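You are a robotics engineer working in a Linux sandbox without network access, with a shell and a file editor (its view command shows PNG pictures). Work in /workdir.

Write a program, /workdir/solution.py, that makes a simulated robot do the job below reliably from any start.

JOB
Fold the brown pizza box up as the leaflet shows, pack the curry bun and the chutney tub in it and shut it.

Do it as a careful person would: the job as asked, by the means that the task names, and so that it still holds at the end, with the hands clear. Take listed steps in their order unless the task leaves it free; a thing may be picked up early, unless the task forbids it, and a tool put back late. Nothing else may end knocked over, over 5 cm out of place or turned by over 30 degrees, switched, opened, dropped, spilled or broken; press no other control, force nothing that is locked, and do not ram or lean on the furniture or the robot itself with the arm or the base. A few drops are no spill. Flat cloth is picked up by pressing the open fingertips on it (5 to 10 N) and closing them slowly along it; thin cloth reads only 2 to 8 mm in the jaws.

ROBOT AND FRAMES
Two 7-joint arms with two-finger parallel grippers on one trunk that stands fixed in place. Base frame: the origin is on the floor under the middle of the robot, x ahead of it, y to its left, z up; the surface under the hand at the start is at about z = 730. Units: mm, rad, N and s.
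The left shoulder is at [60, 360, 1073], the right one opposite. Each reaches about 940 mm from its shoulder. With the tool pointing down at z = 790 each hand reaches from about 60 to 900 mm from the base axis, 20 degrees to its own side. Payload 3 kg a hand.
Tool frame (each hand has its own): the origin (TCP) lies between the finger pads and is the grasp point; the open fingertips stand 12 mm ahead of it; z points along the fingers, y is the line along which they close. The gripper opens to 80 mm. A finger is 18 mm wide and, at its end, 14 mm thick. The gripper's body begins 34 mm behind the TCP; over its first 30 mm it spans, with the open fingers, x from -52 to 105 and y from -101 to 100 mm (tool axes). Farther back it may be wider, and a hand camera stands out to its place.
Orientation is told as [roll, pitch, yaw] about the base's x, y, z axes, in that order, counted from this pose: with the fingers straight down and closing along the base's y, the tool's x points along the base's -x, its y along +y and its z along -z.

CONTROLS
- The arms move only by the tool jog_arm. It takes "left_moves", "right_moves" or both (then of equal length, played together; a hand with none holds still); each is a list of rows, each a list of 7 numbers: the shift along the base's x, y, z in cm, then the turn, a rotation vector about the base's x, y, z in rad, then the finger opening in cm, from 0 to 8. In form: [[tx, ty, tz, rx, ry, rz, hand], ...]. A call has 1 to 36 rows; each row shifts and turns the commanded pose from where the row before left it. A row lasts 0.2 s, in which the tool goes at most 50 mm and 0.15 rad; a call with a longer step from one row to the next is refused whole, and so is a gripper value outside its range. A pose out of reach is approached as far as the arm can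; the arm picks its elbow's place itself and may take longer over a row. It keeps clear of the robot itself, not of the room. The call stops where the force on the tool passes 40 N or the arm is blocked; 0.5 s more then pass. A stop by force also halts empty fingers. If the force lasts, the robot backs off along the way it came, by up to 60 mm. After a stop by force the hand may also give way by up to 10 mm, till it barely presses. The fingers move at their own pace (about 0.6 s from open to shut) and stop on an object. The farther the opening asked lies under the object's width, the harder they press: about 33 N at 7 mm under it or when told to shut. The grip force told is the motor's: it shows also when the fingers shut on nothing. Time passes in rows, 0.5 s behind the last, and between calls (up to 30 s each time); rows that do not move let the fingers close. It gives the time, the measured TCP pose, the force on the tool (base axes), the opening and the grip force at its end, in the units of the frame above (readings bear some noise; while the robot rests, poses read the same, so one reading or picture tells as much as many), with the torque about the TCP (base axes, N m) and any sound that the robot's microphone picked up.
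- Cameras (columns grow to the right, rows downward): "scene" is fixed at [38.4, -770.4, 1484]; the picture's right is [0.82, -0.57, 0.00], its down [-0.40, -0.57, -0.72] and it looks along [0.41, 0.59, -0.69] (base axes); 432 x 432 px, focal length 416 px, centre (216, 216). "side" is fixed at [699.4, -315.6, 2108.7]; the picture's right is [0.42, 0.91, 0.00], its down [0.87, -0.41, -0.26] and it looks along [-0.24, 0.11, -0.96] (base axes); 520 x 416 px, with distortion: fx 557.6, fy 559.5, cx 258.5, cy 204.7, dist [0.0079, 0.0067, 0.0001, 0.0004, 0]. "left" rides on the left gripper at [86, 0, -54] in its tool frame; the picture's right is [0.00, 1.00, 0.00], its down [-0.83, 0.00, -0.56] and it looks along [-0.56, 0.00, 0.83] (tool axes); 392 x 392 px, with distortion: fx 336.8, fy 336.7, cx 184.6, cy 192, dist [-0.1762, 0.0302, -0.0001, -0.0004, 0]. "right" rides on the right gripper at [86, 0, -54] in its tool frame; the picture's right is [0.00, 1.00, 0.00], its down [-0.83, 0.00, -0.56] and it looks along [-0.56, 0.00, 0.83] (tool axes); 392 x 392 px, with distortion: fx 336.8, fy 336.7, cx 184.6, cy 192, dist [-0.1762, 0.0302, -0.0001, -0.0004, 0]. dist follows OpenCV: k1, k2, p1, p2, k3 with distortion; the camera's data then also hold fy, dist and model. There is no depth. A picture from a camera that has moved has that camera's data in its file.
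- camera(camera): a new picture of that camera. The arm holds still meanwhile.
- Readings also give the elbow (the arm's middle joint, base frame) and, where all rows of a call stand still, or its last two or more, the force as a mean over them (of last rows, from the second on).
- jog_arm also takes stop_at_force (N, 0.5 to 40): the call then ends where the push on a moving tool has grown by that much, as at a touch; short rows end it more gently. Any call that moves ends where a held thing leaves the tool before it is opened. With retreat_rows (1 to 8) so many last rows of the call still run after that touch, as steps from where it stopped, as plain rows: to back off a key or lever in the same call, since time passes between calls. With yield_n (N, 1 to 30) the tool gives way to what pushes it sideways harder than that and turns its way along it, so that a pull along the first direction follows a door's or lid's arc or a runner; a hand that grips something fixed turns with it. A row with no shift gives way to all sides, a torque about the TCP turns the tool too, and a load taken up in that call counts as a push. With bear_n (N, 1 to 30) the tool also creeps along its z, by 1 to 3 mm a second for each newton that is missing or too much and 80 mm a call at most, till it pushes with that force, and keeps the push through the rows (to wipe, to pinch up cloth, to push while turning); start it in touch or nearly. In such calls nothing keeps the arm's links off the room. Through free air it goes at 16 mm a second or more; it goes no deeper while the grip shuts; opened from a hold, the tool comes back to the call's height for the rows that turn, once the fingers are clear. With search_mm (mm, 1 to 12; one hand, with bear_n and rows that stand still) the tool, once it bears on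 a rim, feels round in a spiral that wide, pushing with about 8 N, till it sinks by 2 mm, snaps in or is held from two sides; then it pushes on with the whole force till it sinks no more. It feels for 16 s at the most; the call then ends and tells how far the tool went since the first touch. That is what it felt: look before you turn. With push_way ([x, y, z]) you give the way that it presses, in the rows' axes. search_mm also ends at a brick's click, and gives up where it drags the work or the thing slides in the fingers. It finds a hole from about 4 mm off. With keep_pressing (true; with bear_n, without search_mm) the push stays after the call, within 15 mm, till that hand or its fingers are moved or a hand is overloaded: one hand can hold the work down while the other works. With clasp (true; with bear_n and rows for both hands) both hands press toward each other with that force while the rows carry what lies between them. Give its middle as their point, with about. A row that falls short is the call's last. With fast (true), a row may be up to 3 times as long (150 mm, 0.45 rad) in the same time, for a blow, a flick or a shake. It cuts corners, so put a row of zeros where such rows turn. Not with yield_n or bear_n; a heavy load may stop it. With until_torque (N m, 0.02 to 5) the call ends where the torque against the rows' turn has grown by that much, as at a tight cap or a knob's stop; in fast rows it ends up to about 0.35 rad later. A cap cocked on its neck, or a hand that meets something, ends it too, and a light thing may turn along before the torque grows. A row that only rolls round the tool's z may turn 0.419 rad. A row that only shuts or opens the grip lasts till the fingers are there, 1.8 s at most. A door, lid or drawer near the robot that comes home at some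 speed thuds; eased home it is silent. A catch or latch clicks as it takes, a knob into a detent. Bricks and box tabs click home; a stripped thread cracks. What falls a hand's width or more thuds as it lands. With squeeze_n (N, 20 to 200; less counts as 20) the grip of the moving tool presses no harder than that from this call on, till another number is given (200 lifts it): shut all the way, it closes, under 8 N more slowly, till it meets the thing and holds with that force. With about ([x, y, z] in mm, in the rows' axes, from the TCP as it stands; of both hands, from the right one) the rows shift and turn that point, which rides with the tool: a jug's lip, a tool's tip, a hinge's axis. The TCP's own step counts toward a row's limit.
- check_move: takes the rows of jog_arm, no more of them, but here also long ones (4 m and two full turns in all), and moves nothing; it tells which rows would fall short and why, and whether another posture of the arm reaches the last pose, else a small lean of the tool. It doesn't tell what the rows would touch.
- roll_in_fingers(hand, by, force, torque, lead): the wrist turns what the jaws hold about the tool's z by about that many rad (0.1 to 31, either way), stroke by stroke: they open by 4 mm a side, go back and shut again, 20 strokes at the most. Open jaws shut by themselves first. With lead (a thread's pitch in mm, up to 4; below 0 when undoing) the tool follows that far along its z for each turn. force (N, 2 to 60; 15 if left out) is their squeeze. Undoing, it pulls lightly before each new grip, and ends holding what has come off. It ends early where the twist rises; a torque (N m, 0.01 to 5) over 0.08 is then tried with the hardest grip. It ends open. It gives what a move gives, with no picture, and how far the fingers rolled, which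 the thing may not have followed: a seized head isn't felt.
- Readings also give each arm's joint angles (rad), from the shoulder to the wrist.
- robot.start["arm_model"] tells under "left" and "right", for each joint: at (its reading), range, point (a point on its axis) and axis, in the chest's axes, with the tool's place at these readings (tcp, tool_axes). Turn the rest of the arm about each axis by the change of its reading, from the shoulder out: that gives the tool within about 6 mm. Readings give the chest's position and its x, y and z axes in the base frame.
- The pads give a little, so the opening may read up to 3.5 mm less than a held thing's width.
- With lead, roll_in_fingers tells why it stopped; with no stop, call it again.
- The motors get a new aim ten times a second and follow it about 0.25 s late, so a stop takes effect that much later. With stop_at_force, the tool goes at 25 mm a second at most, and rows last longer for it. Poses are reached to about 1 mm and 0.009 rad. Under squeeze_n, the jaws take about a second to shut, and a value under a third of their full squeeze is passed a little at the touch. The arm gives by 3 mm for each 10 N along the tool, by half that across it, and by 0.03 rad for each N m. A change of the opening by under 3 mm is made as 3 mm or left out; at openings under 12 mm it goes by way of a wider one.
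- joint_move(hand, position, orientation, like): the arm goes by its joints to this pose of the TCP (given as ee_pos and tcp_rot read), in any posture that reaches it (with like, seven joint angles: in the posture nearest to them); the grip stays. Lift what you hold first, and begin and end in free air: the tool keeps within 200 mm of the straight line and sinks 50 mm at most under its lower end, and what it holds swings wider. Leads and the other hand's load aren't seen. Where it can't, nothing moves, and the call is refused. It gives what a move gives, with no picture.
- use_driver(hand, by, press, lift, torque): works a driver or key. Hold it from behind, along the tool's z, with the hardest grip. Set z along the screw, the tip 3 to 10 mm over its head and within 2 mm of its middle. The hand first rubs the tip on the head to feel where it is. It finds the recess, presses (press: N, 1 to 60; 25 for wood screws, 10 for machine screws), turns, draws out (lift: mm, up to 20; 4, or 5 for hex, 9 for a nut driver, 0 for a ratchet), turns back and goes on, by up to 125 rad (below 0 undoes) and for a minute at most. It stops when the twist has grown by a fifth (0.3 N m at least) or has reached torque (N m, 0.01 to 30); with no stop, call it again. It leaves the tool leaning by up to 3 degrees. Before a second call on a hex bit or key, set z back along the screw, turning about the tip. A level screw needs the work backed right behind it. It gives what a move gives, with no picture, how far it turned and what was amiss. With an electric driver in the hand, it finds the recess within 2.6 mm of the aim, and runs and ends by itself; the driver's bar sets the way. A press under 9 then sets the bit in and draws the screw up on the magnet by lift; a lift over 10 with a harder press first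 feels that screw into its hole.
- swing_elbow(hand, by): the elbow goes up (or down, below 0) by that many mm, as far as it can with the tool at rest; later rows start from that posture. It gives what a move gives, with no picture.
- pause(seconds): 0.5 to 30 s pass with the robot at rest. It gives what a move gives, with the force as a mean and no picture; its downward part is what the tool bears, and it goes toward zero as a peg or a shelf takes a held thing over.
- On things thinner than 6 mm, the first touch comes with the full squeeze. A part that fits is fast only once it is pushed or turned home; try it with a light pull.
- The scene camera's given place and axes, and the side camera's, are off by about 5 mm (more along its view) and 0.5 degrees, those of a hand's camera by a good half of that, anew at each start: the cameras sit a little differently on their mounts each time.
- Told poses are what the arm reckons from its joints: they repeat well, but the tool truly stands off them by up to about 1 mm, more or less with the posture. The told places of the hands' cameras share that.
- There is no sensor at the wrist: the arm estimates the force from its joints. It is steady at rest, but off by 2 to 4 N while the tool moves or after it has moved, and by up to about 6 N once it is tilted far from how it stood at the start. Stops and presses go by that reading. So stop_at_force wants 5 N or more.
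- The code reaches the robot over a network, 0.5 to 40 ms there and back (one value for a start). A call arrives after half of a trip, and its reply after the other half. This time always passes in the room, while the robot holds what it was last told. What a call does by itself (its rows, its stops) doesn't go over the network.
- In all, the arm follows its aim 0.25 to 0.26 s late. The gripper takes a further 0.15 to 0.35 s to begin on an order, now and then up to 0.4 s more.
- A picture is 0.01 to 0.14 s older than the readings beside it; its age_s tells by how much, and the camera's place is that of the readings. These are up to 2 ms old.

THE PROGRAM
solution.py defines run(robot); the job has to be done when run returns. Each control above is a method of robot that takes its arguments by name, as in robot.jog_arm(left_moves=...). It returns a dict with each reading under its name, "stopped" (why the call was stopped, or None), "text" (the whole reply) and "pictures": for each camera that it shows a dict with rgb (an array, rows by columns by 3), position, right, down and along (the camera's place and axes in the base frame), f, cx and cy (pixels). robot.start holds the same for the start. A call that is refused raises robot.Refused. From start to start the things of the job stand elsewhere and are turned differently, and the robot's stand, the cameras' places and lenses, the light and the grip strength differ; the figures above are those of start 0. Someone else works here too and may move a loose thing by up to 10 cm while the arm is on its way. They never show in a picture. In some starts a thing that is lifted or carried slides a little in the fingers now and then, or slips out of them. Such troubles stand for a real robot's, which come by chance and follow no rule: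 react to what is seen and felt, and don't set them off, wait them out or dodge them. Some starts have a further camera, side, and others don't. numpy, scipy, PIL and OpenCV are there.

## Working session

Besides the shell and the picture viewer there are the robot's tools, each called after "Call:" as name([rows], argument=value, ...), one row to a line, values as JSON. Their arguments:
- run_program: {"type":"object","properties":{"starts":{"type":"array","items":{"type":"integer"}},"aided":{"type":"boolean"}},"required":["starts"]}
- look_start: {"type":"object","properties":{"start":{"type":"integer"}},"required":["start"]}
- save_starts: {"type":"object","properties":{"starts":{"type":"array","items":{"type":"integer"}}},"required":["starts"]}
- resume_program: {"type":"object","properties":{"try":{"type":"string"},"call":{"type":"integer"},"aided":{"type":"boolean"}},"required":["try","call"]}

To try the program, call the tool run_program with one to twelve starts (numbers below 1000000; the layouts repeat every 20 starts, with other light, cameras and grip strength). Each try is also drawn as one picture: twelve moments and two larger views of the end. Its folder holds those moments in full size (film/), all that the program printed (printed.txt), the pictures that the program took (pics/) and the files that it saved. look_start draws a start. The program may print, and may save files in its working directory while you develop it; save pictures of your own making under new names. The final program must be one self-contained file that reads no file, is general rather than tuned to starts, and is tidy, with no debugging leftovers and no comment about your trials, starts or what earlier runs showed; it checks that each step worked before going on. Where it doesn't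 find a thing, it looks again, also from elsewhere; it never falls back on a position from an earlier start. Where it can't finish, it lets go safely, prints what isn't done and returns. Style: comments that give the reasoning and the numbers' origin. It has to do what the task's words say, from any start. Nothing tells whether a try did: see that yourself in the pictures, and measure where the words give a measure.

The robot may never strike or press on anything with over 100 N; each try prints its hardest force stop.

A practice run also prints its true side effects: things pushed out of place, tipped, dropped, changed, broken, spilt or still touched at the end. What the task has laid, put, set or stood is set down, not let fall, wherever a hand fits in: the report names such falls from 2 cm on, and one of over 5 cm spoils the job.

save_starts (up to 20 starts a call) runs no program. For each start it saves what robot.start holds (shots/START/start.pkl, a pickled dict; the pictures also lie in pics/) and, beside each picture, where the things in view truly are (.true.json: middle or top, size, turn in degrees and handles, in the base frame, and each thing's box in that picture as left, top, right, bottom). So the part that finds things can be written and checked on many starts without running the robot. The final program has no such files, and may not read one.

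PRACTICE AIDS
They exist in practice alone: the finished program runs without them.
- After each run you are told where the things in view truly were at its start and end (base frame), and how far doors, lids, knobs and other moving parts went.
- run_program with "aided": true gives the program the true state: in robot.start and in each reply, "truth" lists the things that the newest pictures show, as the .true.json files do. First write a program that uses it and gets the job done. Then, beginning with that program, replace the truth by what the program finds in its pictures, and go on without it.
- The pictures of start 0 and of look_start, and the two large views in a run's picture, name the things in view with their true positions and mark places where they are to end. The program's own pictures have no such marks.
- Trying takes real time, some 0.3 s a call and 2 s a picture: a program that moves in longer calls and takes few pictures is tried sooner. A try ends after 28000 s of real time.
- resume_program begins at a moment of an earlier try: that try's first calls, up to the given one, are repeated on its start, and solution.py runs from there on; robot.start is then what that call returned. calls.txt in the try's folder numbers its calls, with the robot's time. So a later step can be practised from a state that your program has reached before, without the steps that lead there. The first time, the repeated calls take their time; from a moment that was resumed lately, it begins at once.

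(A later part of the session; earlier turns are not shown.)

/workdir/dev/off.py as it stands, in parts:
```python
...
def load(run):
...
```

Call:
run_program(starts=[10,6,13,1], aided=true)

```text
start 10: the program ran to its end; ended at 108 s after 66 calls; force stops 0; side effects: none; picture: runs/062_start10/film.png
truly, at the start (base frame, mm): brown pizza box middle [353.0, -227.0, 731.0], turned -177.0 degrees; curry bun middle [443.0, 68.0, 757.0], turned -122.0 degrees; brown pizza box inside top [353.0, -229.0, 733.0], turned -177.0 degrees; chutney tub middle [349.0, 126.0, 756.0], turned -122.0 degrees; brown pizza box left lid wing middle [464.0, -445.0, 731.0], turned to 0.0 degrees (shut 90.0, open 0.0); brown pizza box left back ear middle [467.0, -333.0, 731.0], turned to 0.0 degrees (shut 90.0, open 0.0); serving board middle [409.0, 89.0, 736.0], turned -122.0 degrees; pizza box leaflet middle [675.0, -271.0, 863.0], turned -92.0 degrees; brown pizza box lid middle [365.0, -448.0, 731.0], turned to 0.0 degrees (shut 90.0, open 0.0); brown pizza box back wall middle [359.0, -340.0, 731.0], turned to -0.0 degrees (shut 90.0, open 0.0); brown pizza box left side middle [461.0, -221.0, 731.0], turned to 0.0 degrees (shut 90.0, open 0.0); brown pizza box lid flap middle [371.0, -551.0, 731.0], turned to 0.0 degrees (shut 90.0, open 0.0); brown pizza box right lid wing middle [267.0, -456.0, 731.0], turned to 0.0 degrees (shut 90.0, open 0.0); brown pizza box left front ear middle [454.0, -106.0, 731.0], turned to -0.0 degrees (shut 90.0, open 0.0); brown pizza box right back ear middle [251.0, -346.0, 731.0], turned to 0.0 degrees (shut 90.0, open 0.0); brown pizza box inner wall middle [344.0, -65.0, 731.0], turned to 0.0 degrees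 (shut 90.0, open 0.0)
truly, at the end (base frame, mm): brown pizza box middle [356.0, -227.0, 731.0], turned -178.0 degrees; curry bun middle [443.0, 68.0, 757.0], turned -122.0 degrees; brown pizza box inside top [356.0, -229.0, 733.0], turned -178.0 degrees; chutney tub middle [349.0, 126.0, 756.0], turned -122.0 degrees; brown pizza box back wall middle [361.0, -341.0, 732.0], turned to 0.1 degrees (shut 90.0, open 0.0); brown pizza box right side middle [262.0, -231.0, 751.0], turned to 67.3 degrees (shut 90.0, open 0.0); brown pizza box right back ear middle [266.0, -344.0, 751.0], turned to 0.1 degrees (shut 90.0, open 0.0); brown pizza box right front ear middle [257.0, -116.0, 751.0], turned to -0.0 degrees (shut 90.0, open 0.0); brown pizza box left side middle [465.0, -223.0, 732.0], turned to 0.1 degrees (shut 90.0, open 0.0); brown pizza box left back ear middle [469.0, -336.0, 732.0], turned to 0.2 degrees (shut 90.0, open 0.0); brown pizza box wall top middle [351.0, -89.0, 732.0], turned to -0.0 degrees (shut 90.0, open 0.0); brown pizza box front wall middle [352.0, -114.0, 732.0], turned to 0.0 degrees (shut 90.0, open 0.0); brown pizza box inner wall middle [350.0, -65.0, 732.0], turned to -0.0 degrees (shut 90.0, open 0.0); brown pizza box lid middle [365.0, -449.0, 732.0], turned to -0.1 degrees (shut 90.0, open 0.0); brown pizza box left lid wing middle [464.0, -448.0, 732.0], turned to -0.0 degrees (shut 90.0, open 0.0); brown pizza box right lid wing middle [266.0, -455.0, 732.0], turned to -0.0 degrees (shut 90.0, open 0.0)
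truly, parts that move: brown pizza box left lid wing turns from 90 (shut) to 0 (open) degrees: 0 at the start, 0 to 0 on the way, -0 at the end; brown pizza box left back ear turns from 90 (shut) to 0 (open) degrees: 0 at the start, 0 to 0.2 on the way, 0.2 at the end; brown pizza box lid turns from 90 (shut) to 0 (open) degrees: 0 at the start, -0.2 to 0 on the way, -0.1 at the end; brown pizza box back wall turns from 90 (shut) to 0 (open) degrees: -0 at the start, -0 to 0.3 on the way, 0.1 at the end; brown pizza box left side turns from 90 (shut) to 0 (open) degrees: 0 at the start, 0 to 0.1 on the way, 0.1 at the end; brown pizza box lid flap turns from 90 (shut) to 0 (open) degrees: 0 at the start, 0 to 0 on the way, 0 at the end; brown pizza box right lid wing turns from 90 (shut) to 0 (open) degrees: 0 at the start, 0 to 0 on the way, -0 at the end; brown pizza box left front ear turns from 90 (shut) to 0 (open) degrees: -0 at the start, -0 to -0 on the way, -0 at the end
Could not fold the near side up: left hand out of reach, approached as far as the arm can: row 1 (row 1: the arm would meet the other arm; short by 15.0 mm and 0.0 rad)
Could not move the blank to free room: right hand out of reach, approached as far as the arm can: row 2 (row 2: the arm would meet the robot's body; short by 21.0 mm and 0.0 rad)
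The right hand could not draw back: right hand out of reach, approached as far as the arm can: row 3 (row 3: the arm would meet the other arm; short by 14.0 mm and 0.0 rad)
Could not move the blank to free room: right hand out of reach, approached as far as the arm can: row 1 (row 1: the arm would meet the other arm; short by 8.0 mm and 0.0 rad)
Could not move the blank to free room: right hand out of reach, approached as far as the arm can: row 1 (row 1: the arm would meet the other arm; short by 28.0 mm and 0.0 rad)
Not done: move the blank to free room; fold the far side up; fold the back ears in; fold the front ears in; fold the front wall up; lock the inner wall; move the tray within reach; set the back ears; fold the near wing; fold the far wing; fold the flap; raise back wall and lid; pack the curry bun; pack the chutney tub; shut the box

start 6: the program ran to its end; ended at 452 s after 226 calls; force stops 2, the hardest at 46 N; side effects: none; picture: runs/062_start6/film.png
truly, at the start (base frame, mm): brown pizza box middle [565.0, -227.0, 731.0], turned 141.0 degrees; curry bun middle [608.0, 188.0, 757.0], turned 1.0 degrees; brown pizza box inside top [564.0, -229.0, 733.0], turned 141.0 degrees; chutney tub middle [610.0, 78.0, 756.0], turned 1.0 degrees; brown pizza box back wall middle [495.0, -316.0, 731.0], turned to -0.0 degrees (shut 90.0, open 0.0); brown pizza box left back ear middle [580.0, -383.0, 731.0], turned to 0.0 degrees (shut 90.0, open 0.0); brown pizza box lid middle [428.0, -400.0, 731.0], turned to -0.0 degrees (shut 90.0, open 0.0); brown pizza box left lid wing middle [503.0, -464.0, 731.0], turned to 0.0 degrees (shut 90.0, open 0.0); brown pizza box right back ear middle [411.0, -248.0, 731.0], turned to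 0.0 degrees (shut 90.0, open 0.0); brown pizza box left side middle [650.0, -295.0, 731.0], turned to 0.0 degrees (shut 90.0, open 0.0); serving board middle [609.0, 148.0, 736.0], turned 1.0 degrees; brown pizza box right lid wing middle [349.0, -341.0, 731.0], turned to 0.0 degrees (shut 90.0, open 0.0); brown pizza box right side middle [481.0, -160.0, 731.0], turned to 0.0 degrees (shut 90.0, open 0.0); brown pizza box lid flap middle [363.0, -481.0, 731.0], turned to 0.0 degrees (shut 90.0, open 0.0); brown pizza box front wall middle [636.0, -139.0, 731.0], turned to -0.0 degrees (shut 90.0, open 0.0); brown pizza box left front ear middle [722.0, -205.0, 731.0], turned to -0.0 degrees (shut 90.0, open 0.0)
truly, at the end (base frame, mm): brown pizza box middle [490.0, -167.0, 732.0], turned 177.0 degrees; curry bun middle [608.0, 188.0, 757.0], turned 1.0 degrees; brown pizza box inside top [490.0, -169.0, 733.0], turned 177.0 degrees; chutney tub middle [610.0, 78.0, 756.0], turned 1.0 degrees; brown pizza box inner wall middle [495.0, -63.0, 779.0], turned to 55.9 degrees (shut 90.0, open 0.0); brown pizza box wall top middle [495.0, -45.0, 765.0], turned to 48.3 degrees (shut 90.0, open 0.0); brown pizza box right back ear middle [415.0, -258.0, 759.0], turned to 74.7 degrees (shut 90.0, open 0.0); brown pizza box front wall middle [495.0, -60.0, 747.0], turned to 44.3 degrees (shut 90.0, open 0.0); brown pizza box right front ear middle [426.0, -69.0, 760.0], turned to 75.6 degrees (shut 90.0, open 0.0); brown pizza box left front ear middle [562.0, -75.0, 759.0], turned to 74.3 degrees (shut 90.0, open 0.0); brown pizza box right side middle [397.0, -162.0, 752.0], turned to 72.5 degrees (shut 90.0, open 0.0); brown pizza box back wall middle [484.0, -280.0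, 732.0], turned to -0.1 degrees (shut 90.0, open 0.0); brown pizza box left side middle [582.0, -171.0, 752.0], turned to 73.6 degrees (shut 90.0, open 0.0); brown pizza box left back ear middle [555.0, -264.0, 759.0], turned to 76.2 degrees (shut 90.0, open 0.0); brown pizza box right lid wing middle [381.0, -386.0, 732.0], turned to 0.1 degrees (shut 90.0, open 0.0); brown pizza box lid middle [479.0, -388.0, 731.0], turned to 0.1 degrees (shut 90.0, open 0.0)
truly, parts that move: brown pizza box back wall turns from 90 (shut) to 0 (open) degrees: -0 at the start, -2.9 to 0.4 on the way, -0.1 at the end; brown pizza box left back ear turns from 90 (shut) to 0 (open) degrees: 0 at the start, 0 to 152.5 on the way, 76.2 at the end; brown pizza box lid turns from 90 (shut) to 0 (open) degrees: -0 at the start, -2.3 to 0.1 on the way, 0.1 at the end; brown pizza box left lid wing turns from 90 (shut) to 0 (open) degrees: 0 at the start, 0 to 0.1 on the way, 0.1 at the end; brown pizza box right back ear turns from 90 (shut) to 0 (open) degrees: 0 at the start, 0 to 150.1 on the way, 74.7 at the end; brown pizza box left side turns from 90 (shut) to 0 (open) degrees: 0 at the start, 0 to 116.7 on the way, 73.6 at the end; brown pizza box right lid wing turns from 90 (shut) to 0 (open) degrees: 0 at the start, 0 to 0.1 on the way, 0.1 at the end; brown pizza box right side turns from 90 (shut) to 0 (open) degrees: 0 at the start, 0 to 117.2 on the way, 72.5 at the end
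Could not fold the near side up: it does not stay up
Could not lock the inner wall: the walls spring open
Could not lock the inner wall: stopped in row 9 (left hand): the force on the tool passed its limit at 46 N (the readings are from after the stop); the commanded pose is now the measured one
Could not lock the inner wall: stopped in row 9 (left hand): the force on the tool passed its limit at 43 N (the readings are from after the stop); the commanded pose is now the measured one
Not done: lock the inner wall; move the tray within reach; set the back ears; fold the near wing; fold the far wing; fold the flap; raise back wall and lid; pack the curry bun; pack the chutney tub; shut the box

start 13: the program ran to its end; ended at 552 s after 313 calls; force stops 1, the hardest at 40 N; side effects: none; picture: runs/062_start13/film.png
truly, at the start (base frame, mm): brown pizza box middle [510.0, -41.0, 731.0], turned 143.0 degrees; curry bun middle [637.0, 252.0, 757.0], turned -70.0 degrees; brown pizza box inside top [509.0, -42.0, 733.0], turned 143.0 degrees; chutney tub middle [533.0, 215.0, 756.0], turned -70.0 degrees; brown pizza box left side middle [596.0, -106.0, 731.0], turned to 0.0 degrees (shut 90.0, open 0.0); brown pizza box left back ear middle [527.0, -196.0, 731.0], turned to 0.0 degrees (shut 90.0, open 0.0); pizza box leaflet middle [807.0, -156.0, 863.0], turned -87.0 degrees; brown pizza box left front ear middle [666.0, -15.0, 731.0], turned to -0.0 degrees (shut 90.0, open 0.0); brown pizza box back wall middle [441.0, -131.0, 731.0], turned to -0.0 degrees (shut 90.0, open 0.0); serving board middle [599.0, 238.0, 736.0], turned -70.0 degrees; brown pizza box front wall middle [579.0, 49.0, 731.0], turned to -0.0 degrees (shut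 90.0, open 0.0); brown pizza box wall top middle [594.0, 69.0, 731.0], turned to -0.0 degrees (shut 90.0, open 0.0); brown pizza box right side middle [424.0, 25.0, 731.0], turned to 0.0 degrees (shut 90.0, open 0.0); brown pizza box inner wall middle [609.0, 88.0, 731.0], turned to 0.0 degrees (shut 90.0, open 0.0); brown pizza box left lid wing middle [452.0, -279.0, 731.0], turned to 0.0 degrees (shut 90.0, open 0.0); brown pizza box right back ear middle [356.0, -65.0, 731.0], turned to 0.0 degrees (shut 90.0, open 0.0)
truly, at the end (base frame, mm): brown pizza box middle [594.0, -170.0, 731.0], turned 155.0 degrees; curry bun middle [637.0, 252.0, 757.0], turned -70.0 degrees; brown pizza box inside top [594.0, -172.0, 733.0], turned 155.0 degrees; chutney tub middle [533.0, 215.0, 756.0], turned -70.0 degrees; brown pizza box lid flap middle [458.0, -465.0, 732.0], turned to 0.7 degrees (shut 90.0, open 0.0); brown pizza box lid middle [502.0, -371.0, 732.0], turned to -0.0 degrees (shut 90.0, open 0.0); brown pizza box right lid wing middle [411.0, -333.0, 732.0], turned to 3.2 degrees (shut 90.0, open 0.0); brown pizza box right back ear middle [495.0, -218.0, 760.0], turned to 97.5 degrees (shut 90.0, open 0.0); brown pizza box left lid wing middle [590.0, -415.0, 732.0], turned to 0.2 degrees (shut 90.0, open 0.0); brown pizza box left back ear middle [622.0, -277.0, 759.0], turned to 96.5 degrees (shut 90.0, open 0.0); brown pizza box back wall middle [547.0, -273.0, 732.0], turned to 0.0 degrees (shut 90.0, open 0.0); brown pizza box right side middle [510.0, -131.0, 752.0], turned to 71.3 degrees (shut 90.0, open 0.0); brown pizza box left side middle [679.0, -209.0, 752.0], turned to 73.4 degrees (shut 90.0, open 0.0); brown pizza box inner wall middle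 [638.0, -76.0, 780.0], turned to 55.1 degrees (shut 90.0, open 0.0); brown pizza box right front ear middle [572.0, -55.0, 760.0], turned to 74.4 degrees (shut 90.0, open 0.0); brown pizza box left front ear middle [697.0, -111.0, 759.0], turned to 71.4 degrees (shut 90.0, open 0.0)
truly, parts that move: brown pizza box left side turns from 90 (shut) to 0 (open) degrees: 0 at the start, 0 to 117.7 on the way, 73.4 at the end; brown pizza box left back ear turns from 90 (shut) to 0 (open) degrees: 0 at the start, 0 to 164.2 on the way, 96.5 at the end; brown pizza box left front ear turns from 90 (shut) to 0 (open) degrees: -0 at the start, -0 to 108.5 on the way, 71.4 at the end; brown pizza box back wall turns from 90 (shut) to 0 (open) degrees: -0 at the start, -0.5 to 1.2 on the way, 0 at the end; brown pizza box front wall turns from 90 (shut) to 0 (open) degrees: -0 at the start, -0.1 to 98.3 on the way, 44.7 at the end; brown pizza box wall top turns from 90 (shut) to 0 (open) degrees: -0 at the start, -0 to 97.5 on the way, 47.1 at the end; brown pizza box right side turns from 90 (shut) to 0 (open) degrees: 0 at the start, 0 to 118.4 on the way, 71.3 at the end; brown pizza box inner wall turns from 90 (shut) to 0 (open) degrees: 0 at the start, 0 to 108.4 on the way, 55.1 at the end
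Could not fold the near side up: stopped in row 7 (right hand): the force on the tool passed its limit at 40 N (the readings are from after the stop); the commanded pose is now the measured one
Could not fold the near wing: its edge does not come off the table
Could not fold the near wing: its edge does not come off the table
Could not fold the near wing: its edge does not come off the table
Not done: fold the near wing; fold the far wing; fold the flap; raise back wall and lid; pack the curry bun; pack the chutney tub; shut the box

start 1: the program ran to its end; ended at 584 s after 306 calls; force stops 0; side effects: none; picture: runs/062_start1/film.png
truly, at the start (base frame, mm): brown pizza box middle [466.0, -11.0, 731.0], turned 147.0 degrees; curry bun middle [594.0, 300.0, 757.0], turned -68.0 degrees; brown pizza box inside top [465.0, -12.0, 733.0], turned 147.0 degrees; chutney tub middle [492.0, 258.0, 756.0], turned -68.0 degrees; brown pizza box left side middle [557.0, -69.0, 731.0], turned to 0.0 degrees (shut 90.0, open 0.0); brown pizza box left front ear middle [619.0, 28.0, 731.0], turned to -0.0 degrees (shut 90.0, open 0.0); pizza box leaflet middle [742.0, -170.0, 863.0], turned -90.0 degrees; brown pizza box front wall middle [528.0, 84.0, 731.0], turned to -0.0 degrees (shut 90.0, open 0.0); brown pizza box left back ear middle [496.0, -164.0, 731.0], turned to 0.0 degrees (shut 90.0, open 0.0); brown pizza box wall top middle [541.0, 105.0, 731.0], turned to -0.0 degrees (shut 90.0, open 0.0); brown pizza box back wall middle [405.0, -106.0, 731.0], turned to -0.0 degrees (shut 90.0, open 0.0); brown pizza box inner wall middle [554.0, 126.0, 731.0], turned to 0.0 degrees (shut 90.0, open 0.0); serving board middle [557.0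, 285.0, 736.0], turned -68.0 degrees; brown pizza box right side middle [375.0, 48.0, 731.0], turned to 0.0 degrees (shut 90.0, open 0.0); brown pizza box right front ear middle [438.0, 145.0, 731.0], turned to -0.0 degrees (shut 90.0, open 0.0); brown pizza box right back ear middle [314.0, -47.0, 731.0], turned to 0.0 degrees (shut 90.0, open 0.0)
truly, at the end (base frame, mm): brown pizza box middle [526.0, -145.0, 732.0], turned 165.0 degrees; curry bun middle [594.0, 300.0, 757.0], turned -68.0 degrees; brown pizza box inside top [526.0, -147.0, 733.0], turned 165.0 degrees; chutney tub middle [492.0, 258.0, 756.0], turned -68.0 degrees; brown pizza box lid middle [469.0, -359.0, 731.0], turned to 0.0 degrees (shut 90.0, open 0.0); brown pizza box right lid wing middle [391.0, -341.0, 748.0], turned to 99.2 degrees (shut 90.0, open 0.0); brown pizza box back wall middle [497.0, -254.0, 732.0], turned to -0.0 degrees (shut 90.0, open 0.0); brown pizza box left lid wing middle [547.0, -383.0, 748.0], turned to 91.2 degrees (shut 90.0, open 0.0); brown pizza box right back ear middle [436.0, -209.0, 759.0], turned to 97.4 degrees (shut 90.0, open 0.0); brown pizza box left back ear middle [571.0, -246.0, 759.0], turned to 95.9 degrees (shut 90.0, open 0.0); brown pizza box lid flap middle [442.0, -459.0, 732.0], turned to 0.9 degrees (shut 90.0, open 0.0); brown pizza box right side middle [436.0, -121.0, 752.0], turned to 72.2 degrees (shut 90.0, open 0.0); brown pizza box left side middle [616.0, -169.0, 752.0], turned to 72.9 degrees (shut 90.0, open 0.0); brown pizza box inner wall middle [553.0, -44.0, 780.0], turned to 54.7 degrees (shut 90.0, open 0.0); brown pizza box right front ear middle [485.0, -34.0, 760.0], turned to 73.1 degrees (shut 90.0, open 0.0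); brown pizza box left front ear middle [617.0, -69.0, 760.0], turned to 72.0 degrees (shut 90.0, open 0.0)
truly, parts that move: brown pizza box left side turns from 90 (shut) to 0 (open) degrees: 0 at the start, 0 to 114.9 on the way, 72.9 at the end; brown pizza box left front ear turns from 90 (shut) to 0 (open) degrees: -0 at the start, -0 to 109.9 on the way, 72 at the end; brown pizza box front wall turns from 90 (shut) to 0 (open) degrees: -0 at the start, -0 to 98.9 on the way, 45 at the end; brown pizza box left back ear turns from 90 (shut) to 0 (open) degrees: 0 at the start, 0 to 163 on the way, 95.9 at the end; brown pizza box wall top turns from 90 (shut) to 0 (open) degrees: -0 at the start, -0 to 97.7 on the way, 47.1 at the end; brown pizza box back wall turns from 90 (shut) to 0 (open) degrees: -0 at the start, -0.2 to 0.4 on the way, -0 at the end; brown pizza box inner wall turns from 90 (shut) to 0 (open) degrees: 0 at the start, 0 to 108.7 on the way, 54.7 at the end; brown pizza box right side turns from 90 (shut) to 0 (open) degrees: 0 at the start, 0 to 119.6 on the way, 72.2 at the end
Could not fold the far wing: its edge does not come off the table
Could not fold the flap: left hand out of reach, approached as far as the arm can: row 1 (row 1: the arm is stretched; short by 4.0 mm and 0.0 rad)
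Could not fold the flap: left hand out of reach, approached as far as the arm can: row 7 (row 7: the arm is stretched; short by 3.0 mm and 0.0 rad)
Could not fold the flap: left hand out of reach, approached as far as the arm can: row 1 (row 1: the arm is stretched; short by 4.0 mm and 0.0 rad)
Not done: fold the flap; raise back wall and lid; pack the curry bun; pack the chutney tub; shut the box
```

```bash
cd /workdir; for s in 6 13 1; do echo "### $s"; ./lg 062_start$s/ | sed -n '/== fold the front wall/,/== move the tray/p' | grep -v "pry\|hold\|let_go" | head -34 | cut -c1-230; done
```

```text
### 6
### 13
### 1grep: /workdir/runs/062_start6/state_move_the_blank_to_free_room.pkl/log.txt: Not a directory
grep: /workdir/runs/062_start6/state_move_the_blank_to_free_room.pkl/printed.txt: Not a directory
grep: /workdir/runs/062_start13/state_set_the_back_ears.pkl/log.txt: Not a directory
grep: /workdir/runs/062_start13/state_set_the_back_ears.pkl/printed.txt: Not a directory
grep: /workdir/runs/062_start1/state_set_the_back_ears.pkl/log.txt: Not a directory
grep: /workdir/runs/062_start1/state_set_the_back_ears.pkl/printed.txt: Not a directory
```

```bash
cd /workdir; ./lg 057_start4 | sed -n '/== fold the front ears/,/== move the tray/p' | grep -v "pry\|hold\|let_go" | cut -c1-230
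```

```text
== fold the front ears in t=173 elbows [array([ 335.,  253., 1213.]), array([ 121., -666., 1170.])]
[88] release L(-1.1 112.4 69.1) F(-0 0 -0)
[89] fly_both L(0.5 129.1 170.7) F(-0 0 0) R(-0.4 -55.6 89.1) F(1 -1 -0)
    fit 0.80 0.3s err(-0.7 -0.3 -0.2)
[95] fold_ears L(87.7 124.0 24.4) F(-1 -0 -0) R(0.6 -54.9 2.9) F(-4 -5 28)
[96] fold_ears L(27.5 90.8 31.6) F(1 2 -1) R(0.7 -54.7 2.9) F(-4 -5 27) Ls=78 Lfe=108
[97] fold_ears L(55.9 130.2 74.4) F(-1 -0 -2) R(0.7 -54.7 2.9) F(-4 -5 27) Ls=67 Lfe=53
[98] fold_ears L(-86.1 124.3 23.3) F(-1 0 -1) R(0.8 -54.6 2.9) F(-3 -4 27)
[99] fold_ears L(-25.0 90.2 31.0) F(-1 0 -1) R(0.9 -54.5 2.9) F(-3 -4 27) Rs=80 Rfe=108
[100] fold_ears L(-53.8 129.7 73.4) F(-1 -1 -1) R(0.9 -54.5 2.9) F(-3 -4 27) Rs=70 Rfe=54
[101] look_from L(0.0 129.9 170.5) F(-1 0 -2) R(0.9 -54.5 2.9) F(-3 -4 27)
    fit 0.77 0.3s err(-0.2 -1.0 -0.2) Lfe 49/53 Rfe 49/54
== fold the front wall up t=196 elbows [array([ 278.,  300., 1309.]), array([ 221., -641., 1111.])]
[108] look_from L(0.2 170.1 170.3) F(-2 0 -1) R(1.3 -56.4 3.0) F(-2 -5 26) box<469 -218 731 2/0>
    fit 0.85 0.2s err(-0.5 -1.3 -0.3) fw -0/0
[115] look_from L(-0.7 168.2 170.6) F(-1 0 -0) R(0.7 -56.4 3.0) F(-0 -8 27)
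    fit 0.95 0.3s err(0.0 -1.0 -0.4) fw 12/8 wt 0/10
[117] bend L(1.2 200.3 8.4) F(0 -1 -2) R(0.8 -55.2 3.0) F(0 -7 27)
[118] bend L(0.5 75.9 73.8) F(0 2 2) R(0.8 -55.1 3.0) F(0 -6 27) Ls=62 Rs=63 Lfe=110 Rfe=110 fw=98 wt=20 iw=7
[119] bend L(-0.2 178.7 131.2) F(-0 -1 -2) R(0.8 -54.8 3.1) F(0 -7 26) Lfe=62 Rfe=63 fw=45 wt=11 iw=1
[120] look_from L(-0.1 170.3 169.9) F(-1 1 -1) R(0.8 -54.7 3.1) F(1 -6 26)
    fit 0.87 0.3s err(-0.4 -0.6 -0.6) Lfe 55/62 Rfe 54/63 fw 43/45
== lock the inner wall t=238 elbows [array([ 263.,  322., 1326.]), array([ 221., -641., 1112.])]
[122] release R(0.5 -54.8 70.8) F(1 0 -0)
[123] pinch_side R(91.7 -64.8 13.5) F(-1 -0 1)
[124] pinch_side R(86.3 -65.6 8.9) F(-0 -0 0) Lbe=74
[125] pinch_side R(86.4 -65.9 9.2) F(-0 -0 0) g2.6/23.3N Ls=89 Lfe=84 Rfe=56 fw=34 box<468 -220 731 2/0>
[126] lock_inner_wall R(86.5 -65.7 9.1) F(-4 -2 17) g2.6/23.1N
[127] lock_inner_wall L(0.3 214.3 45.1) F(-1 -1 -0) R(86.7 -65.6 9.0) F(-3 -1 17) g2.6/23.0N
[128] lock_inner_wall L(0.8 87.5 54.3) F(-3 8 7) R(86.7 -65.7 8.9) F(-2 -2 16) g2.9/23.2N Rs=75 Lfe=90 Rfe=120 fw=91 wt=63 iw=12
[129] lock_inner_wall R(86.5 -66.6 9.3) F(2 -3 2) g2.9/22.9N
[130] unpinch R(85.9 -64.9 9.0) F(-1 -1 -1) box<469 -222 731 3/0>
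[131] unpinch R(86.7 -65.3 74.7) F(-1 -0 -0)
[132] pinch_side R(-92.6 -64.5 14.3) F(0 0 -0)
[133] pinch_side R(-86.5 -65.7 8.5) F(-0 -2 -0)
[134] pinch_side R(-86.7 -65.5 8.5) F(-0 -1 -1) g2.9/23.0N Rs=90 Rfe=90 wt=68
[135] lock_inner_wall L(0.5 77.5 11.7) F(0 -2 3) g30.2/1.2N wt=98 iw=54
[136] unpinch R(-86.0 -65.6 8.4) F(-0 -1 0) iw=51 box<469 -219 731 3/0>
[137] unpinch R(-86.6 -65.6 74.1) F(-0 -0 -2)
[138] lock_inner_wall L(1.0 80.2 4.3) F(-1 1 3) g31.2/2.7N box<469 -216 731 2/0>
[139] lock_inner_wall L(-0.0 84.4 3.3) F(-0 -1 -0) g9.1/23.2N wt=71 iw=109 box<468 -223 732 2/0>
[140] lock_inner_wall L(0.1 84.5 3.3) F(0 -1 -0) iw=105
[141] lock_inner_wall L(0.6 84.6 63.2) F(-1 -0 -0)
[142] lock_inner_wall L(0.2 87.7 54.7) F(-0 0 0)
[143] lock_inner_wall L(0.7 86.9 46.6) F(-2 2 11) wt=81 iw=98 | heard: click, click
[144] lock_inner_wall L(0.1 87.7 89.7) F(-2 1 -0)
[145] fly_both L(0.4 129.2 170.9) F(-1 1 -1) R(0.6 -129.8 171.3) F(-1 -1 0)
    fit 0.91 1.3s err(-0.1 -0.4 -0.1) Ls 86/89 Rs 86/89 fw 90/89
== move the tray within reach t=288 elbows [array([ 284.,  304., 1304.]), array([ 114., -644., 1224.])]
```

```bash
cd /workdir; sed -i 's#d=$(ls -d /workdir/runs/$1\* | tail -1)#d=/workdir/runs/$1; [ -d $d ] || d=$(ls -d /workdir/runs/$1* | tail -1)#' lg; ./lg 062_start13 | sed -n '/== fold the front ears/,/== move the tray/p' | grep -v "pry\|hold\|let_go" | cut -c1-230;  for s in 6 1; do echo "### $s"; ./lg 062_start$s | sed -n '/== lock/,/== move the tray/p' | grep -v "pry\|hold\|let_go\|pinch" | head -16 | cut -c1-230; done
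```

```text
== fold the front ears in t=196 elbows [array([ 332.,  307., 1245.]), array([ 162., -623., 1237.])]
[104] release L(0.8 111.6 69.7) F(1 -0 -2)
[105] fly_both L(-0.6 130.3 170.2) F(-1 -0 -2) R(0.5 -55.3 89.6) F(-2 -1 2)
    fit 0.91 0.3s err(-0.8 1.9 0.4) Lbe 54/77
[111] fold_ears L(-0.0 170.1 24.9) F(-2 1 -1) R(0.2 -54.9 2.7) F(-4 -6 27)
[112] fold_ears L(89.0 123.6 21.6) F(-1 2 -1) R(0.3 -54.9 2.7) F(-4 -6 26)
[113] fold_ears L(28.0 90.2 29.4) F(1 2 -1) R(0.3 -54.8 2.7) F(-3 -5 26) Ls=79 Lfe=102
[114] fold_ears L(57.4 170.0 26.9) F(-1 0 -1) R(0.4 -54.7 2.7) F(-3 -6 26) Ls=69 Lfe=50
[115] fold_ears L(-90.1 123.9 21.1) F(-0 1 -1) R(0.4 -54.6 2.7) F(-2 -3 26)
[116] fold_ears L(-28.5 90.1 29.7) F(-1 3 1) R(0.4 -54.6 2.7) F(-1 -3 26) Rs=81 Rfe=106
[117] fold_ears L(-57.6 169.4 27.5) F(-1 0 -1) R(0.4 -54.5 2.7) F(-2 -4 26) Rs=70 Rfe=52
[118] fold_ears L(0.5 170.0 75.2) F(0 1 -3) R(0.4 -54.5 2.7) F(-2 -4 26)
[119] look_from L(-0.0 130.7 169.8) F(0 1 -2) R(0.4 -54.5 2.7) F(-1 -3 24)
    fit 0.86 0.5s err(-0.6 2.7 0.4) Lfe 47/50 Rfe 50/52 Lbe 54/77
== fold the front wall up t=220 elbows [array([ 244.,  354., 1343.]), array([ 293., -564., 1176.])]
[126] look_from L(-0.1 169.3 170.7) F(-1 0 -2) R(0.4 -55.9 2.7) F(-1 -5 26)
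    fit 0.95 0.2s err(-0.2 2.3 0.3) Lbe 54/77 fw 1/1
[133] look_from L(0.3 170.9 169.3) F(-0 1 -3) R(0.2 -55.2 2.7) F(-0 -6 25)
    fit 0.93 0.3s err(-0.4 1.1 0.1) Lfe 43/50 Lbe 54/76 fw 11/9 wt 0/7
[135] bend L(-0.4 197.9 8.4) F(-1 0 -1) R(0.5 -53.9 2.7) F(-1 -6 26)
[136] bend L(0.4 76.7 75.1) F(-0 4 2) R(0.6 -53.7 2.7) F(-1 -6 26) Ls=61 Rs=62 Lfe=108 Rfe=109 fw=98 wt=16 iw=7
[137] bend L(0.5 179.1 132.3) F(-1 -1 -1) R(0.8 -53.5 2.8) F(-1 -6 27) Lfe=62 Rfe=62 fw=45 wt=9 iw=1
[138] look_from L(0.1 171.3 170.8) F(-1 -1 -2) R(0.8 -53.5 2.8) F(-1 -6 27)
    fit 0.80 0.4s err(0.4 4.5 0.2) Lfe 48/62 Rfe 52/62 Lbe 54/76 fw 50/45 wt 0/9
== lock the inner wall t=260 elbows [array([ 220.,  368., 1357.]), array([ 293., -564., 1177.])]
[140] release R(-0.3 -55.4 70.9) F(-1 0 0)
[141] pinch_side R(92.1 -64.6 14.0) F(0 -1 2)
[142] pinch_side R(87.0 -65.7 8.7) F(-0 -1 1)
[143] pinch_side R(87.0 -65.6 8.9) F(0 -2 1) g2.7/29.4N Ls=89 Lfe=84 Rfe=55 fw=34 box<450 -136 732 1/0>
[144] lock_inner_wall R(87.1 -65.6 8.8) F(-4 -4 18) g2.7/29.1N
[145] lock_inner_wall L(0.7 213.7 44.7) F(0 -1 -1) R(87.3 -65.4 8.7) F(-3 -3 19) g2.7/28.7N
[146] lock_inner_wall L(0.4 86.3 55.0) F(-1 4 6) R(87.4 -65.3 8.7) F(-1 -5 18) g2.7/29.1N Rs=73 Lfe=90 Rfe=119 fw=91 wt=61 iw=12
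[147] lock_inner_wall R(87.3 -65.4 8.8) F(2 -3 1) g2.7/28.2N
[148] unpinch R(86.9 -65.3 8.9) F(-0 -2 1)
[149] unpinch R(86.7 -65.2 75.1) F(1 -1 1) wt=63
[150] pinch_side R(-91.9 -64.7 13.3) F(-0 -2 0)
[151] pinch_side R(-85.6 -65.2 9.7) F(-1 1 -1)
[152] pinch_side R(-85.9 -64.7 9.7) F(-0 1 2) g2.7/29.2N Rs=90 Rfe=90 wt=68 iw=10
[153] lock_inner_wall L(0.3 77.3 12.7) F(-0 -3 5) g30.9/1.9N wt=98 iw=57
[154] unpinch R(-85.9 -65.1 9.5) F(0 1 -0) iw=53 box<451 -129 731 1/0>
[155] unpinch R(-86.3 -65.4 75.0) F(-1 -1 -0)
[156] lock_inner_wall L(0.5 79.7 5.5) F(0 2 3) g30.6/2.8N
[157] lock_inner_wall L(0.1 84.9 4.3) F(0 0 -1) g8.8/29.6N wt=72 iw=108 box<451 -134 732 1/0>
[158] lock_inner_wall L(0.2 84.9 4.3) F(0 0 -1)
[159] lock_inner_wall L(-0.3 84.9 64.2) F(1 -0 -4)
[160] lock_inner_wall L(0.0 88.4 56.4) F(0 0 -2)
[161] lock_inner_wall L(-0.2 87.2 47.8) F(-5 6 18)
[162] lock_inner_wall L(0.3 88.0 88.7) F(-1 1 -4)
[163] fly_both L(-0.7 129.0 170.2) F(-2 1 -2) R(-0.8 -130.1 169.9) F(-1 1 1)
    fit 0.96 0.8s err(-0.5 2.2 0.2) Ls 86/88 Rs 84/88 Lbe 54/76 fw 90/90 wt 82/70 iw 98/108
== move the tray within reach t=309 elbows [array([ 248.,  361., 1340.]), array([ 163., -613., 1252.])]
### 6
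== lock the inner wall t=299 elbows [array([ 267.,  346., 1325.]), array([ 261., -609., 1137.])]
[149] release R(-0.5 -54.5 70.4) F(-0 -0 -1)
[153] lock_inner_wall R(87.0 -65.1 8.6) F(-4 -3 19) g2.6/28.3N
[154] lock_inner_wall L(0.2 215.8 45.6) F(1 0 0) R(87.2 -65.0 8.6) F(-3 -2 19) g2.6/27.8N
[155] lock_inner_wall L(-0.1 88.1 54.6) F(0 6 8) R(87.2 -65.3 8.4) F(-2 -2 19) g2.6/27.9N Rs=74 Lfe=91 Rfe=122 fw=91 wt=63 iw=12
[156] lock_inner_wall L(0.3 87.0 54.3) F(1 4 8) R(87.2 -66.6 8.4) F(2 -4 3) g2.6/28.1N
[162] lock_inner_wall L(-0.0 78.0 11.8) F(1 -3 6) g30.7/1.1N wt=98 iw=56
[165] lock_inner_wall L(0.3 80.1 5.1) F(-0 2 5) g30.7/3.0N
[166] lock_inner_wall L(0.3 85.0 3.8) F(-0 1 1) g9.1/28.1N wt=72 iw=109 box<485 -188 732 1/0>
[167] lock_inner_wall L(0.2 84.9 3.9) F(1 0 1) g30.4/0.9N Ls=87 Rs=87 fw=88 wt=68 iw=81 box<485 -178 731 1/0>
[168] lock_inner_wall L(-0.2 85.0 63.8) F(1 0 -1) g29.6/3.2N wt=64 iw=86 box<485 -176 777 1/7>
[169] lock_inner_wall L(0.3 88.2 55.6) F(1 0 1) g10.4/17.3N fw=90 wt=67 iw=110 bw=-3 lid=-2 box<485 -183 777 1/2>
[170] lock_inner_wall L(-0.2 88.0 39.8) F(1 -1 1) g9.1/28.5N box<485 -185 764 1/0>
[171] lock_inner_wall L(-0.3 88.4 88.3) F(-0 -1 -5) g9.4/28.4N box<485 -183 808 2/4>
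[172] fly_both L(0.1 129.6 170.2) F(0 -1 -1) R(-0.1 -129.5 170.1) F(0 -1 1) Ls=75 Rs=72 Lfe=73 Rfe=77 fw=47 wt=48 iw=55 bw=0 box<478 -160 731 -3/0>
    fit 0.66 1.0s err(0.6 -0.7 -0.1) Ls 73/75 Rs 68/72 Lfe 90/73 Rfe 90/77 fw 54/47 wt 81/48 iw 98/55
### 1
== lock the inner wall t=228 elbows [array([ 215.,  358., 1360.]), array([ 299., -510., 1237.])]
[118] release R(0.1 -55.2 69.4) F(0 0 -0)
[122] lock_inner_wall R(86.3 -65.3 10.0) F(-3 -2 20) g2.5/35.3N
[123] lock_inner_wall L(-0.0 213.7 44.7) F(-2 2 2) R(86.6 -65.1 10.0) F(-2 -1 20) g2.5/35.5N
[124] lock_inner_wall L(1.6 88.5 55.1) F(-1 8 9) R(86.9 -65.1 9.8) F(-1 -1 19) g2.5/35.1N Rs=74 Lfe=90 Rfe=119 fw=91 wt=61 iw=12
[125] lock_inner_wall L(1.4 87.8 55.0) F(-1 6 8) R(86.6 -65.6 9.9) F(3 -2 2) g2.5/35.4N box<451 -138 731 2/0>
[131] lock_inner_wall L(1.2 77.9 12.4) F(1 -3 6) g30.2/1.1N wt=98 iw=54
[134] lock_inner_wall L(1.2 79.7 6.1) F(1 -0 6) g30.8/3.1N box<451 -134 731 2/0>
[135] lock_inner_wall L(1.1 85.1 4.9) F(-0 -1 2) g9.0/32.8N wt=72 iw=109 box<451 -139 732 2/0>
[136] lock_inner_wall L(1.1 85.1 4.9) F(-0 -1 2)
[137] lock_inner_wall L(1.3 85.8 65.1) F(-1 -1 0)
[138] lock_inner_wall L(1.3 88.6 56.1) F(-1 -0 3)
[139] lock_inner_wall L(0.1 87.0 47.8) F(-3 3 18)
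[140] lock_inner_wall L(-1.3 87.5 90.3) F(-1 0 0)
[141] fly_both L(-0.6 128.4 171.7) F(-2 -1 -0) R(0.8 -129.3 171.2) F(-0 0 -2)
    fit 0.95 0.9s err(0.9 0.5 -0.3) Ls 86/88 Rs 85/88 Rbe 86/75 fw 91/90 wt 82/70 iw 98/108
```

```bash
cd /workdir; grep -l "click" runs/*/log.txt runs/*/printed.txt 2>/dev/null | tr '\n' ' '; echo; grep -n "^def " dev/b2.py | tr '\n' ' '; grep -n "def base" -A48 dev/b2.py | cut -c1-200
```

```text
runs/029_start4/log.txt runs/030_start4/log.txt runs/031_start4/log.txt runs/057_start4/log.txt 
1:def press(g, h, q, R, depth, grip=80): 5:def begin(g): 11:def edge_path(a, L, pre, d): 18:def pry(g, h, P, L, pre, R, grip): 32:def sides(g): 47:def ear(g, h, R, sg, e, top, lean=70, n=1): 61:def back_ears(g): 67:def RB(lean=15): return rx(lean) @ RR 68:def pinch_side(g, sg, v, depth): 75:def front_ears(g): 83:def fw_lift(g): 92:def prop(g): 97:def fw_up(g): 103:def unpinch(g): 106:def side2(g): 112:def inner(g): 117:def click(g): 131:def seat(g): 138:def slide(g): 145:def earmax(g): 155:def overfold(g, h, P, L): 163:def hold(g, h, q, R, want=27): 171:def wing(g, h, sg, v, Rh): 178:def wing1(g): 184:def wing2(g): 189:def flap0(g): 193:def flap(g): 212:def ear2(g): 219:def flatten(g, h, R, sg, v, F): 229:def crease(g): 237:def clamp(g): 243:def lid1(g): 256:def push_path(a, r=160): 264:def lid2(g): 274:def lid3(g): 282:def lid4(g): 302:def after(g): 309:def creep(g): 324:def base(g): 328:def lift(g): 339:def raise1(g): 347:def shut(g): 358:def lean_path(a, r, t): 367:def dwell(g): 376:def shut2(g): 387:def top(v, a): 390:def shut3(g): 406:def run(robot): 324:def base(g):
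325-    g.frame()
326-    hold(g, 'left', (0,55), RL, 15)
327-
328-def lift(g):
329-    g.frame(); h = 'right'; H = np.array([0,-91.6,1.5])
330-    def W(th): return (H + rx(-th) @ np.array([81.8,-170,12]), rx(15 - th*0.8) @ RR)
331-    q, R = W(0)
332-    air(g, h, [q + [0,-13,50]], R, grip=30); g.go(h, [q], R, step=15)
333-    g.by(h, (0,0,0), grip=0, rest=4, squeeze_n=20); g.show('pinch %.1f' % g.last['right_opening'], [h])
334-    for a in ((5,10,15,20,26,33,40),(47,54,60,65,70)):
335-        g.go(h, [W(t) for t in a], step=25); g.show(f'lift {a[-1]}', [h])
336-    g.go(h, [W(t) for t in (64,58,50,42,35,28,22)], step=25); g.show('back', [h])
337-    g.by(h, (0,0,0), grip=30, rest=2); g.by(h, g.B.T @ g.cmd[h][1][:,2] * -50); g.show('free', [h])
338-
339-def raise1(g):
340-    g.frame(); h = 'right'; a = now(g,'bw') + now(g,'lid') - 4
341-    q, R = push_path(a)
342-    g.go(h, [q + [0,-50,90]], R, grip=0); air(g, h, [q + [0,-45,0]], R); g.go(h, [q], step=20)
343-    g.go(h, [push_path(t) for t in np.linspace(a+3,102,12)], step=25); g.show('102', [h])
344-    g.go(h, [push_path(t) for t in np.linspace(95,35,8)], step=25); g.show('back', [h])
345-    g.go('left', [(0,55,80),(0,130,80)], RL); g.show('off', [])
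346-
347-def shut(g):
348-    g.frame(); h = 'right'
349-    air(g, 'left', [(0,125,70)], rx(-40) @ RL, grip=0); g.go('left', [(0,98,43.5)], step=8); g.show('stop', ['left']); a = 35
350-    for a1 in (70,100,120,135,150,160):
351-        g.go(h, [push_path(t, np.interp(t,(90,150),(160,115))) for t in np.linspace(a+3,a1,4)], step=15); g.show(f'{a1}', [h]); a = a1
352-    g.go('left', [(0,140,55)]); g.show('left off', [])
353-    for t in (165,169,172,176,180,182):
354-        g.go(h, [push_path(t,115)], step=2); g.show(f'{t}', [h])
355-    g.by(h, (0,0,15), step=5); g.show('off'); g.by(h, (0,0,65), step=10); g.show('off')
356-    g.last = g.r.pause(seconds=15); g.n += 1; g.show('later'); g.cam('left')
357-
358-def lean_path(a, r, t):
359-    """open hand closing along v: the front finger on the lid's outer face"""
360-    if a <= 90:
361-        c, s = cs(a); p = np.array([0, -91.6 - (43+r)*c - 1.5*s, 1.5 + (43+r)*s - 1.5*c])
362-    else:
363-        c, s = cs(a-90); p = np.array([0, -91.6 + r*s - 1.5*c, 44.5 + r*c + 1.5*s])
364-    y = 54 if 180 - a > t else 40
365-    return (p - rx(t) @ np.array([0,y,0]), rx(t) @ R0)
366-
367-def dwell(g):
368-    g.frame(); h = 'right'; a = now(g,'bw') + now(g,'lid') - 4
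369-    q, R = push_path(a)
370-    g.go(h, [q + [0,-50,90]], R, grip=0); air(g, h, [q + [0,-45,0]], R); g.go(h, [q], step=20)
371-    g.go(h, [push_path(t) for t in np.linspace(a+3,103,12)], step=25); g.show('103', [h])
372-    g.last = g.r.pause(seconds=30); g.n += 1
```

```bash
cd /workdir; sed -n 112,137p dev/b2.py | cut -c1-200; for r in 029 030 031; do echo "## $r"; grep -B7 -A2 -i "click" runs/${r}_start4/log.txt | cut -c1-250 | head -24; done
```

```text
def inner(g):
    for q in ((81,38),(80,30),(80,20),(80,10)):
        g.go('left', [(0,)+q], step=4)
    g.by('right', (0,0,0), grip=80, rest=2); g.by('right', (0,0,60)); g.show('let go')

def click(g):
    def sh(t):
        g.show(f'{t} {g.last["left_opening"]} {g.last["left_grip_force"]}', ['left'])
        return g.last["left_opening"] < 13
    g.go('left', [(0,80,4.5)], step=2); sh('low')
    for k in range(3):
        g.go('left', [(0,85,4.5)]*8, grip=0, squeeze_n=200, step=2)
        if sh('shut'): break
        g.by('left', (0,0,0), rest=12)
        if sh('wait'): break
        g.by('left', (0,0,0), rest=2, grip=32); sh('open')
    log([l for l in g.last['text'].split('\n') if 'left_' not in l and 'right_' not in l and 'chest' not in l])
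    g.by('left', (0,0,0), rest=5, grip=30); sh('open')

def seat(g):
    g.by('left', (0,0,60)); g.frame()
    air(g, 'left', [(0,88,56)], R0, grip=0)
    for w in (46,43,40):
        g.go('left', [(0,88,w)], step=2); g.show(f'seat {w}', ['left'])
    g.go('left', [(0,88,60)]); g.show('seated')

## 029
-- saved inner 89
[90] sq30 21.1 21.0: L[ 1.2 84.1 11.2] F[-0.4 -0.1  1.2] box[-1.1  1.9  1.7] 177/0 Ls=89 Rs=89 Lfe=90 Rfe=90 Lbe=76 Rbe=76 fw=89 wt=88 iw=73
[91] wait 20.9 20.7: L[ 1.2 84.1 11.1] F[-0.2 -0.   1.2] box[-1.1  1.9  1.7] 177/0 Ls=89 Rs=89 Lfe=90 Rfe=90 Lbe=76 Rbe=76 fw=90 wt=87 iw=74
[92] shut 20.4 20.0: L[ 1.2 84.2 11.1] F[-0.3 -0.   1. ] box[-1.1  1.9  1.7] 177/0 Ls=89 Rs=89 Lfe=90 Rfe=90 Lbe=76 Rbe=76 fw=90 wt=86 iw=76
[93] sq50 20.4 18.9: L[ 1.2 84.3 11. ] F[-0.4  0.3  0.9] box[-1.1  1.9  1.7] 177/0 Ls=89 Rs=89 Lfe=90 Rfe=90 Lbe=76 Rbe=76 fw=90 wt=85 iw=77
[94] sq200 19.9 18.9: L[ 1.2 84.3 11. ] F[-0.4  0.3  0.9] box[-1.1  1.9  1.7] 177/0 Ls=89 Rs=89 Lfe=90 Rfe=90 Lbe=76 Rbe=76 fw=90 wt=84 iw=78
[97] open 30.7 1.2: L[ 1.1 84.2 10.5] F[ 0.  -0.9 -0.2] box[-0.3  5.   0.7] 177/0 Ls=88 Rs=88 Rfe=89 Rbe=76 fw=88 wt=80 iw=70
-- saved click 97
## 030
[90] low 31.2 3.0: L[ 1.5 79.9  5.7] F[0.  1.1 2.2] box[-0.2  3.   0.7] 177/0 Ls=90 Rs=90 Lfe=90 Rfe=90 Lbe=76 Rbe=76 fw=90 wt=96 iw=51
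[91] shut 9.1 19.7: L[ 0.8 83.9  4.7] F[-0.7 -0.  -1.6] box[-0.8 -4.   1.7] 177/0 Ls=88 Rs=88 Lfe=90 Rfe=90 Lbe=76 Rbe=75 fw=90 wt=71 iw=109
['time: 191.3', "left joints allow a turn about the tool's z of: [5.061, -1.396]"]
[92] open 30.0 0.0: L[ 0.8 83.9  4.7] F[-0.6 -0.  -1.6] box[-0.8 -3.   1.7] 177/0 Ls=88 Rs=88 Lfe=90 Rfe=90 Lbe=76 Rbe=75 fw=90 wt=73 iw=105
-- saved click 92
## 031
   resync left [ 0.8 -1.4  0. ]
[95] seat 46: L[ 0.4 88.4 47.2] F[-1.4  0.4  3.4] box[0.  0.  1.7] 177/0 Ls=88 Rs=88 Rfe=90 Lbe=76 Rbe=75 fw=90 wt=78 iw=101
[96] seat 43: L[ 0.4 87.9 46.7] F[-2.4  2.3  9.1] box[0.  0.  0.7] 177/0 Ls=89 Rs=89 Rfe=90 Lbe=76 Rbe=75 fw=90 wt=81 iw=98 | heard: click, click
[97] seat 40: L[ 0.4 87.5 46.6] F[-4.3  1.9 15.4] box[0.  0.  0.7] 177/0 Ls=89 Rs=89 Rfe=91 Lbe=76 Rbe=75 fw=91 wt=81 iw=98
[98] seated: L[-0.1 88.9 60.2] F[ 0.1  0.1 -1.1] R[-86.1 -61.9  68.1] F[-0.5  0.3  0. ] box[0.  0.  1.7] 177/0 Ls=89 Rs=89 Rfe=90 Lbe=76 Rbe=75 fw=89 wt=81 iw=98
```

```bash
cd /workdir; cat > tmp/t8.py <<'EOF'
import pickle, sys, math
for run, lo, hi in (('062_start13', 163, 200), ('062_start1', 141, 175), ('057_start4', 145, 150)):
    S = pickle.load(open(f'runs/{run}/shots.pkl', 'rb'))
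    for d in S:
        if lo <= d['n'] <= hi and d['truth']:
            T = {t['name']: t for t in d['truth']}
            try: a = [T['brown pizza box ' + k]['now'] for k in ('front wall', 'wall top', 'inner wall')]
            except KeyError: continue
            c = [math.radians(sum(a[:i+1])) for i in range(3)]
            v = 91.6 + sum(L * math.cos(x) for L, x in zip((43.1, 6.9, 44.3), c)); w = 1.5 + sum(L * math.sin(x) for L, x in zip((43.1, 6.9, 44.3), c))
            print(run, d['n'], a, 'tab v %.2f w %.2f' % (v, w))
print([t for t in d['truth'] if 'inner' in t['name']])
EOF
python3 tmp/t8.py; ./lg 062_start13 | grep -n "iw=" | cut -c1-200 | tail -3;  ./lg 062_start1 | grep -n "iw=" | cut -c1-200 | tail -3
```

```text
062_start13 164 [89.7, 70.0, 108.0] tab v 83.58 w 2.73
062_start13 165 [89.7, 70.0, 108.0] tab v 83.58 w 2.73
062_start13 167 [89.7, 70.0, 108.0] tab v 83.58 w 2.73
062_start13 168 [89.7, 70.0, 108.0] tab v 83.58 w 2.73
062_start13 184 [87.8, 63.3, 89.3] tab v 65.33 w 9.38
062_start1 142 [89.7, 70.0, 108.0] tab v 83.58 w 2.73
062_start1 143 [89.7, 70.0, 108.0] tab v 83.58 w 2.73
062_start1 145 [89.7, 70.0, 108.0] tab v 83.58 w 2.73
062_start1 146 [89.7, 70.0, 108.0] tab v 83.58 w 2.73
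062_start1 161 [87.8, 62.6, 89.0] tab v 64.70 w 9.85
057_start4 146 [89.4, 81.1, 97.9] tab v 84.01 w 1.45
057_start4 147 [89.4, 81.1, 97.9] tab v 84.01 w 1.45
057_start4 150 [89.4, 81.1, 97.9] tab v 84.01 w 1.45
[{'name': 'brown pizza box inner wall', 'centre': [503.0, -84.0, 754.0], 'handles': [[503.0, -84.0, 741.0]], 'moves': 'turns', 'axis': [1.0, -0.07, 0.0], 'pivot': [503.0, -83.0, 776.0], 'now': 97.8, 'shut_open': [90.0, 0.0]}]
153:[157] lock_inner_wall L(0.1 84.9 4.3) F(0 0 -1) g8.8/29.6N wt=72 iw=108 box<451 -134 732 1/0>
172:[176] wait L(0.9 53.2 3.4) F(-3 3 17) Ls=87 Rs=87 fw=88 wt=62 iw=90
182:[185] release L(0.5 54.9 70.0) F(-2 0 -2) Ls=75 Rs=73 Lfe=74 Rfe=76 fw=47 wt=48 iw=56 box<451 -119 732 2/0>
132:[135] lock_inner_wall L(1.1 85.1 4.9) F(-0 -1 2) g9.0/32.8N wt=72 iw=109 box<451 -139 732 2/0>
150:[153] wait L(-0.1 54.1 3.1) F(-1 2 17) Ls=87 Rs=87 fw=88 wt=62 iw=89
160:[162] release L(-0.3 55.8 69.5) F(-2 -2 0) Ls=75 Rs=74 Lfe=73 Rfe=75 fw=47 wt=48 iw=55 box<450 -125 731 1/0>
```

```bash
cd /workdir; ls runs/062_start13/pics | sed -n 1,12p; python3 - <<'EOF'
import pickle, cv2, numpy as np
S = pickle.load(open('/workdir/runs/062_start13/shots.pkl', 'rb'))
print([(d['n'], d['cam']) for d in S])
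ims = []
for d in S:
    if d['n'] in (15, 106, 164, 165):
        im = cv2.imdecode(np.frombuffer(d['pic']['rgb'], np.uint8), 1)[..., ::-1]; ims.append(cv2.resize(im, None, fx=1.6, fy=1.6, interpolation=cv2.INTER_CUBIC))
cv2.imwrite('/workdir/tmp/a.png', np.hstack(ims[-3:]))
EOF
```

```text
000_left.json
000_left.png
000_right.json
000_right.png
000_scene.json
000_scene.png
000_side.json
000_side.png
002_left.json
002_left.png
003_right.json
003_right.png
[(2, 'left'), (3, 'right'), (5, 'left'), (6, 'right'), (10, 'left'), (11, 'right'), (13, 'left'), (14, 'right'), (16, 'left'), (17, 'right'), (27, 'left'), (41, 'left'), (42, 'right'), (44, 'left'), (45, 'right'), (54, 'left'), (58, 'left'), (66, 'left'), (67, 'right'), (69, 'left'), (70, 'right'), (80, 'left'), (86, 'left'), (89, 'right'), (90, 'left'), (103, 'right'), (106, 'left'), (107, 'right'), (120, 'left'), (127, 'left'), (134, 'left'), (139, 'left'), (164, 'left'), (165, 'right'), (167, 'right'), (168, 'left'), (184, 'right'), (187, 'left'), (188, 'right'), (198, 'left'), (205, 'left'), (212, 'left'), (219, 'left'), (229, 'left'), (230, 'right'), (232, 'left'), (233, 'right'), (243, 'left'), (250, 'left'), (257, 'left'), (264, 'left'), (274, 'left'), (275, 'right'), (277, 'left'), (278, 'right'), (288, 'left'), (295, 'left'), (302, 'left'), (309, 'left')]
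```

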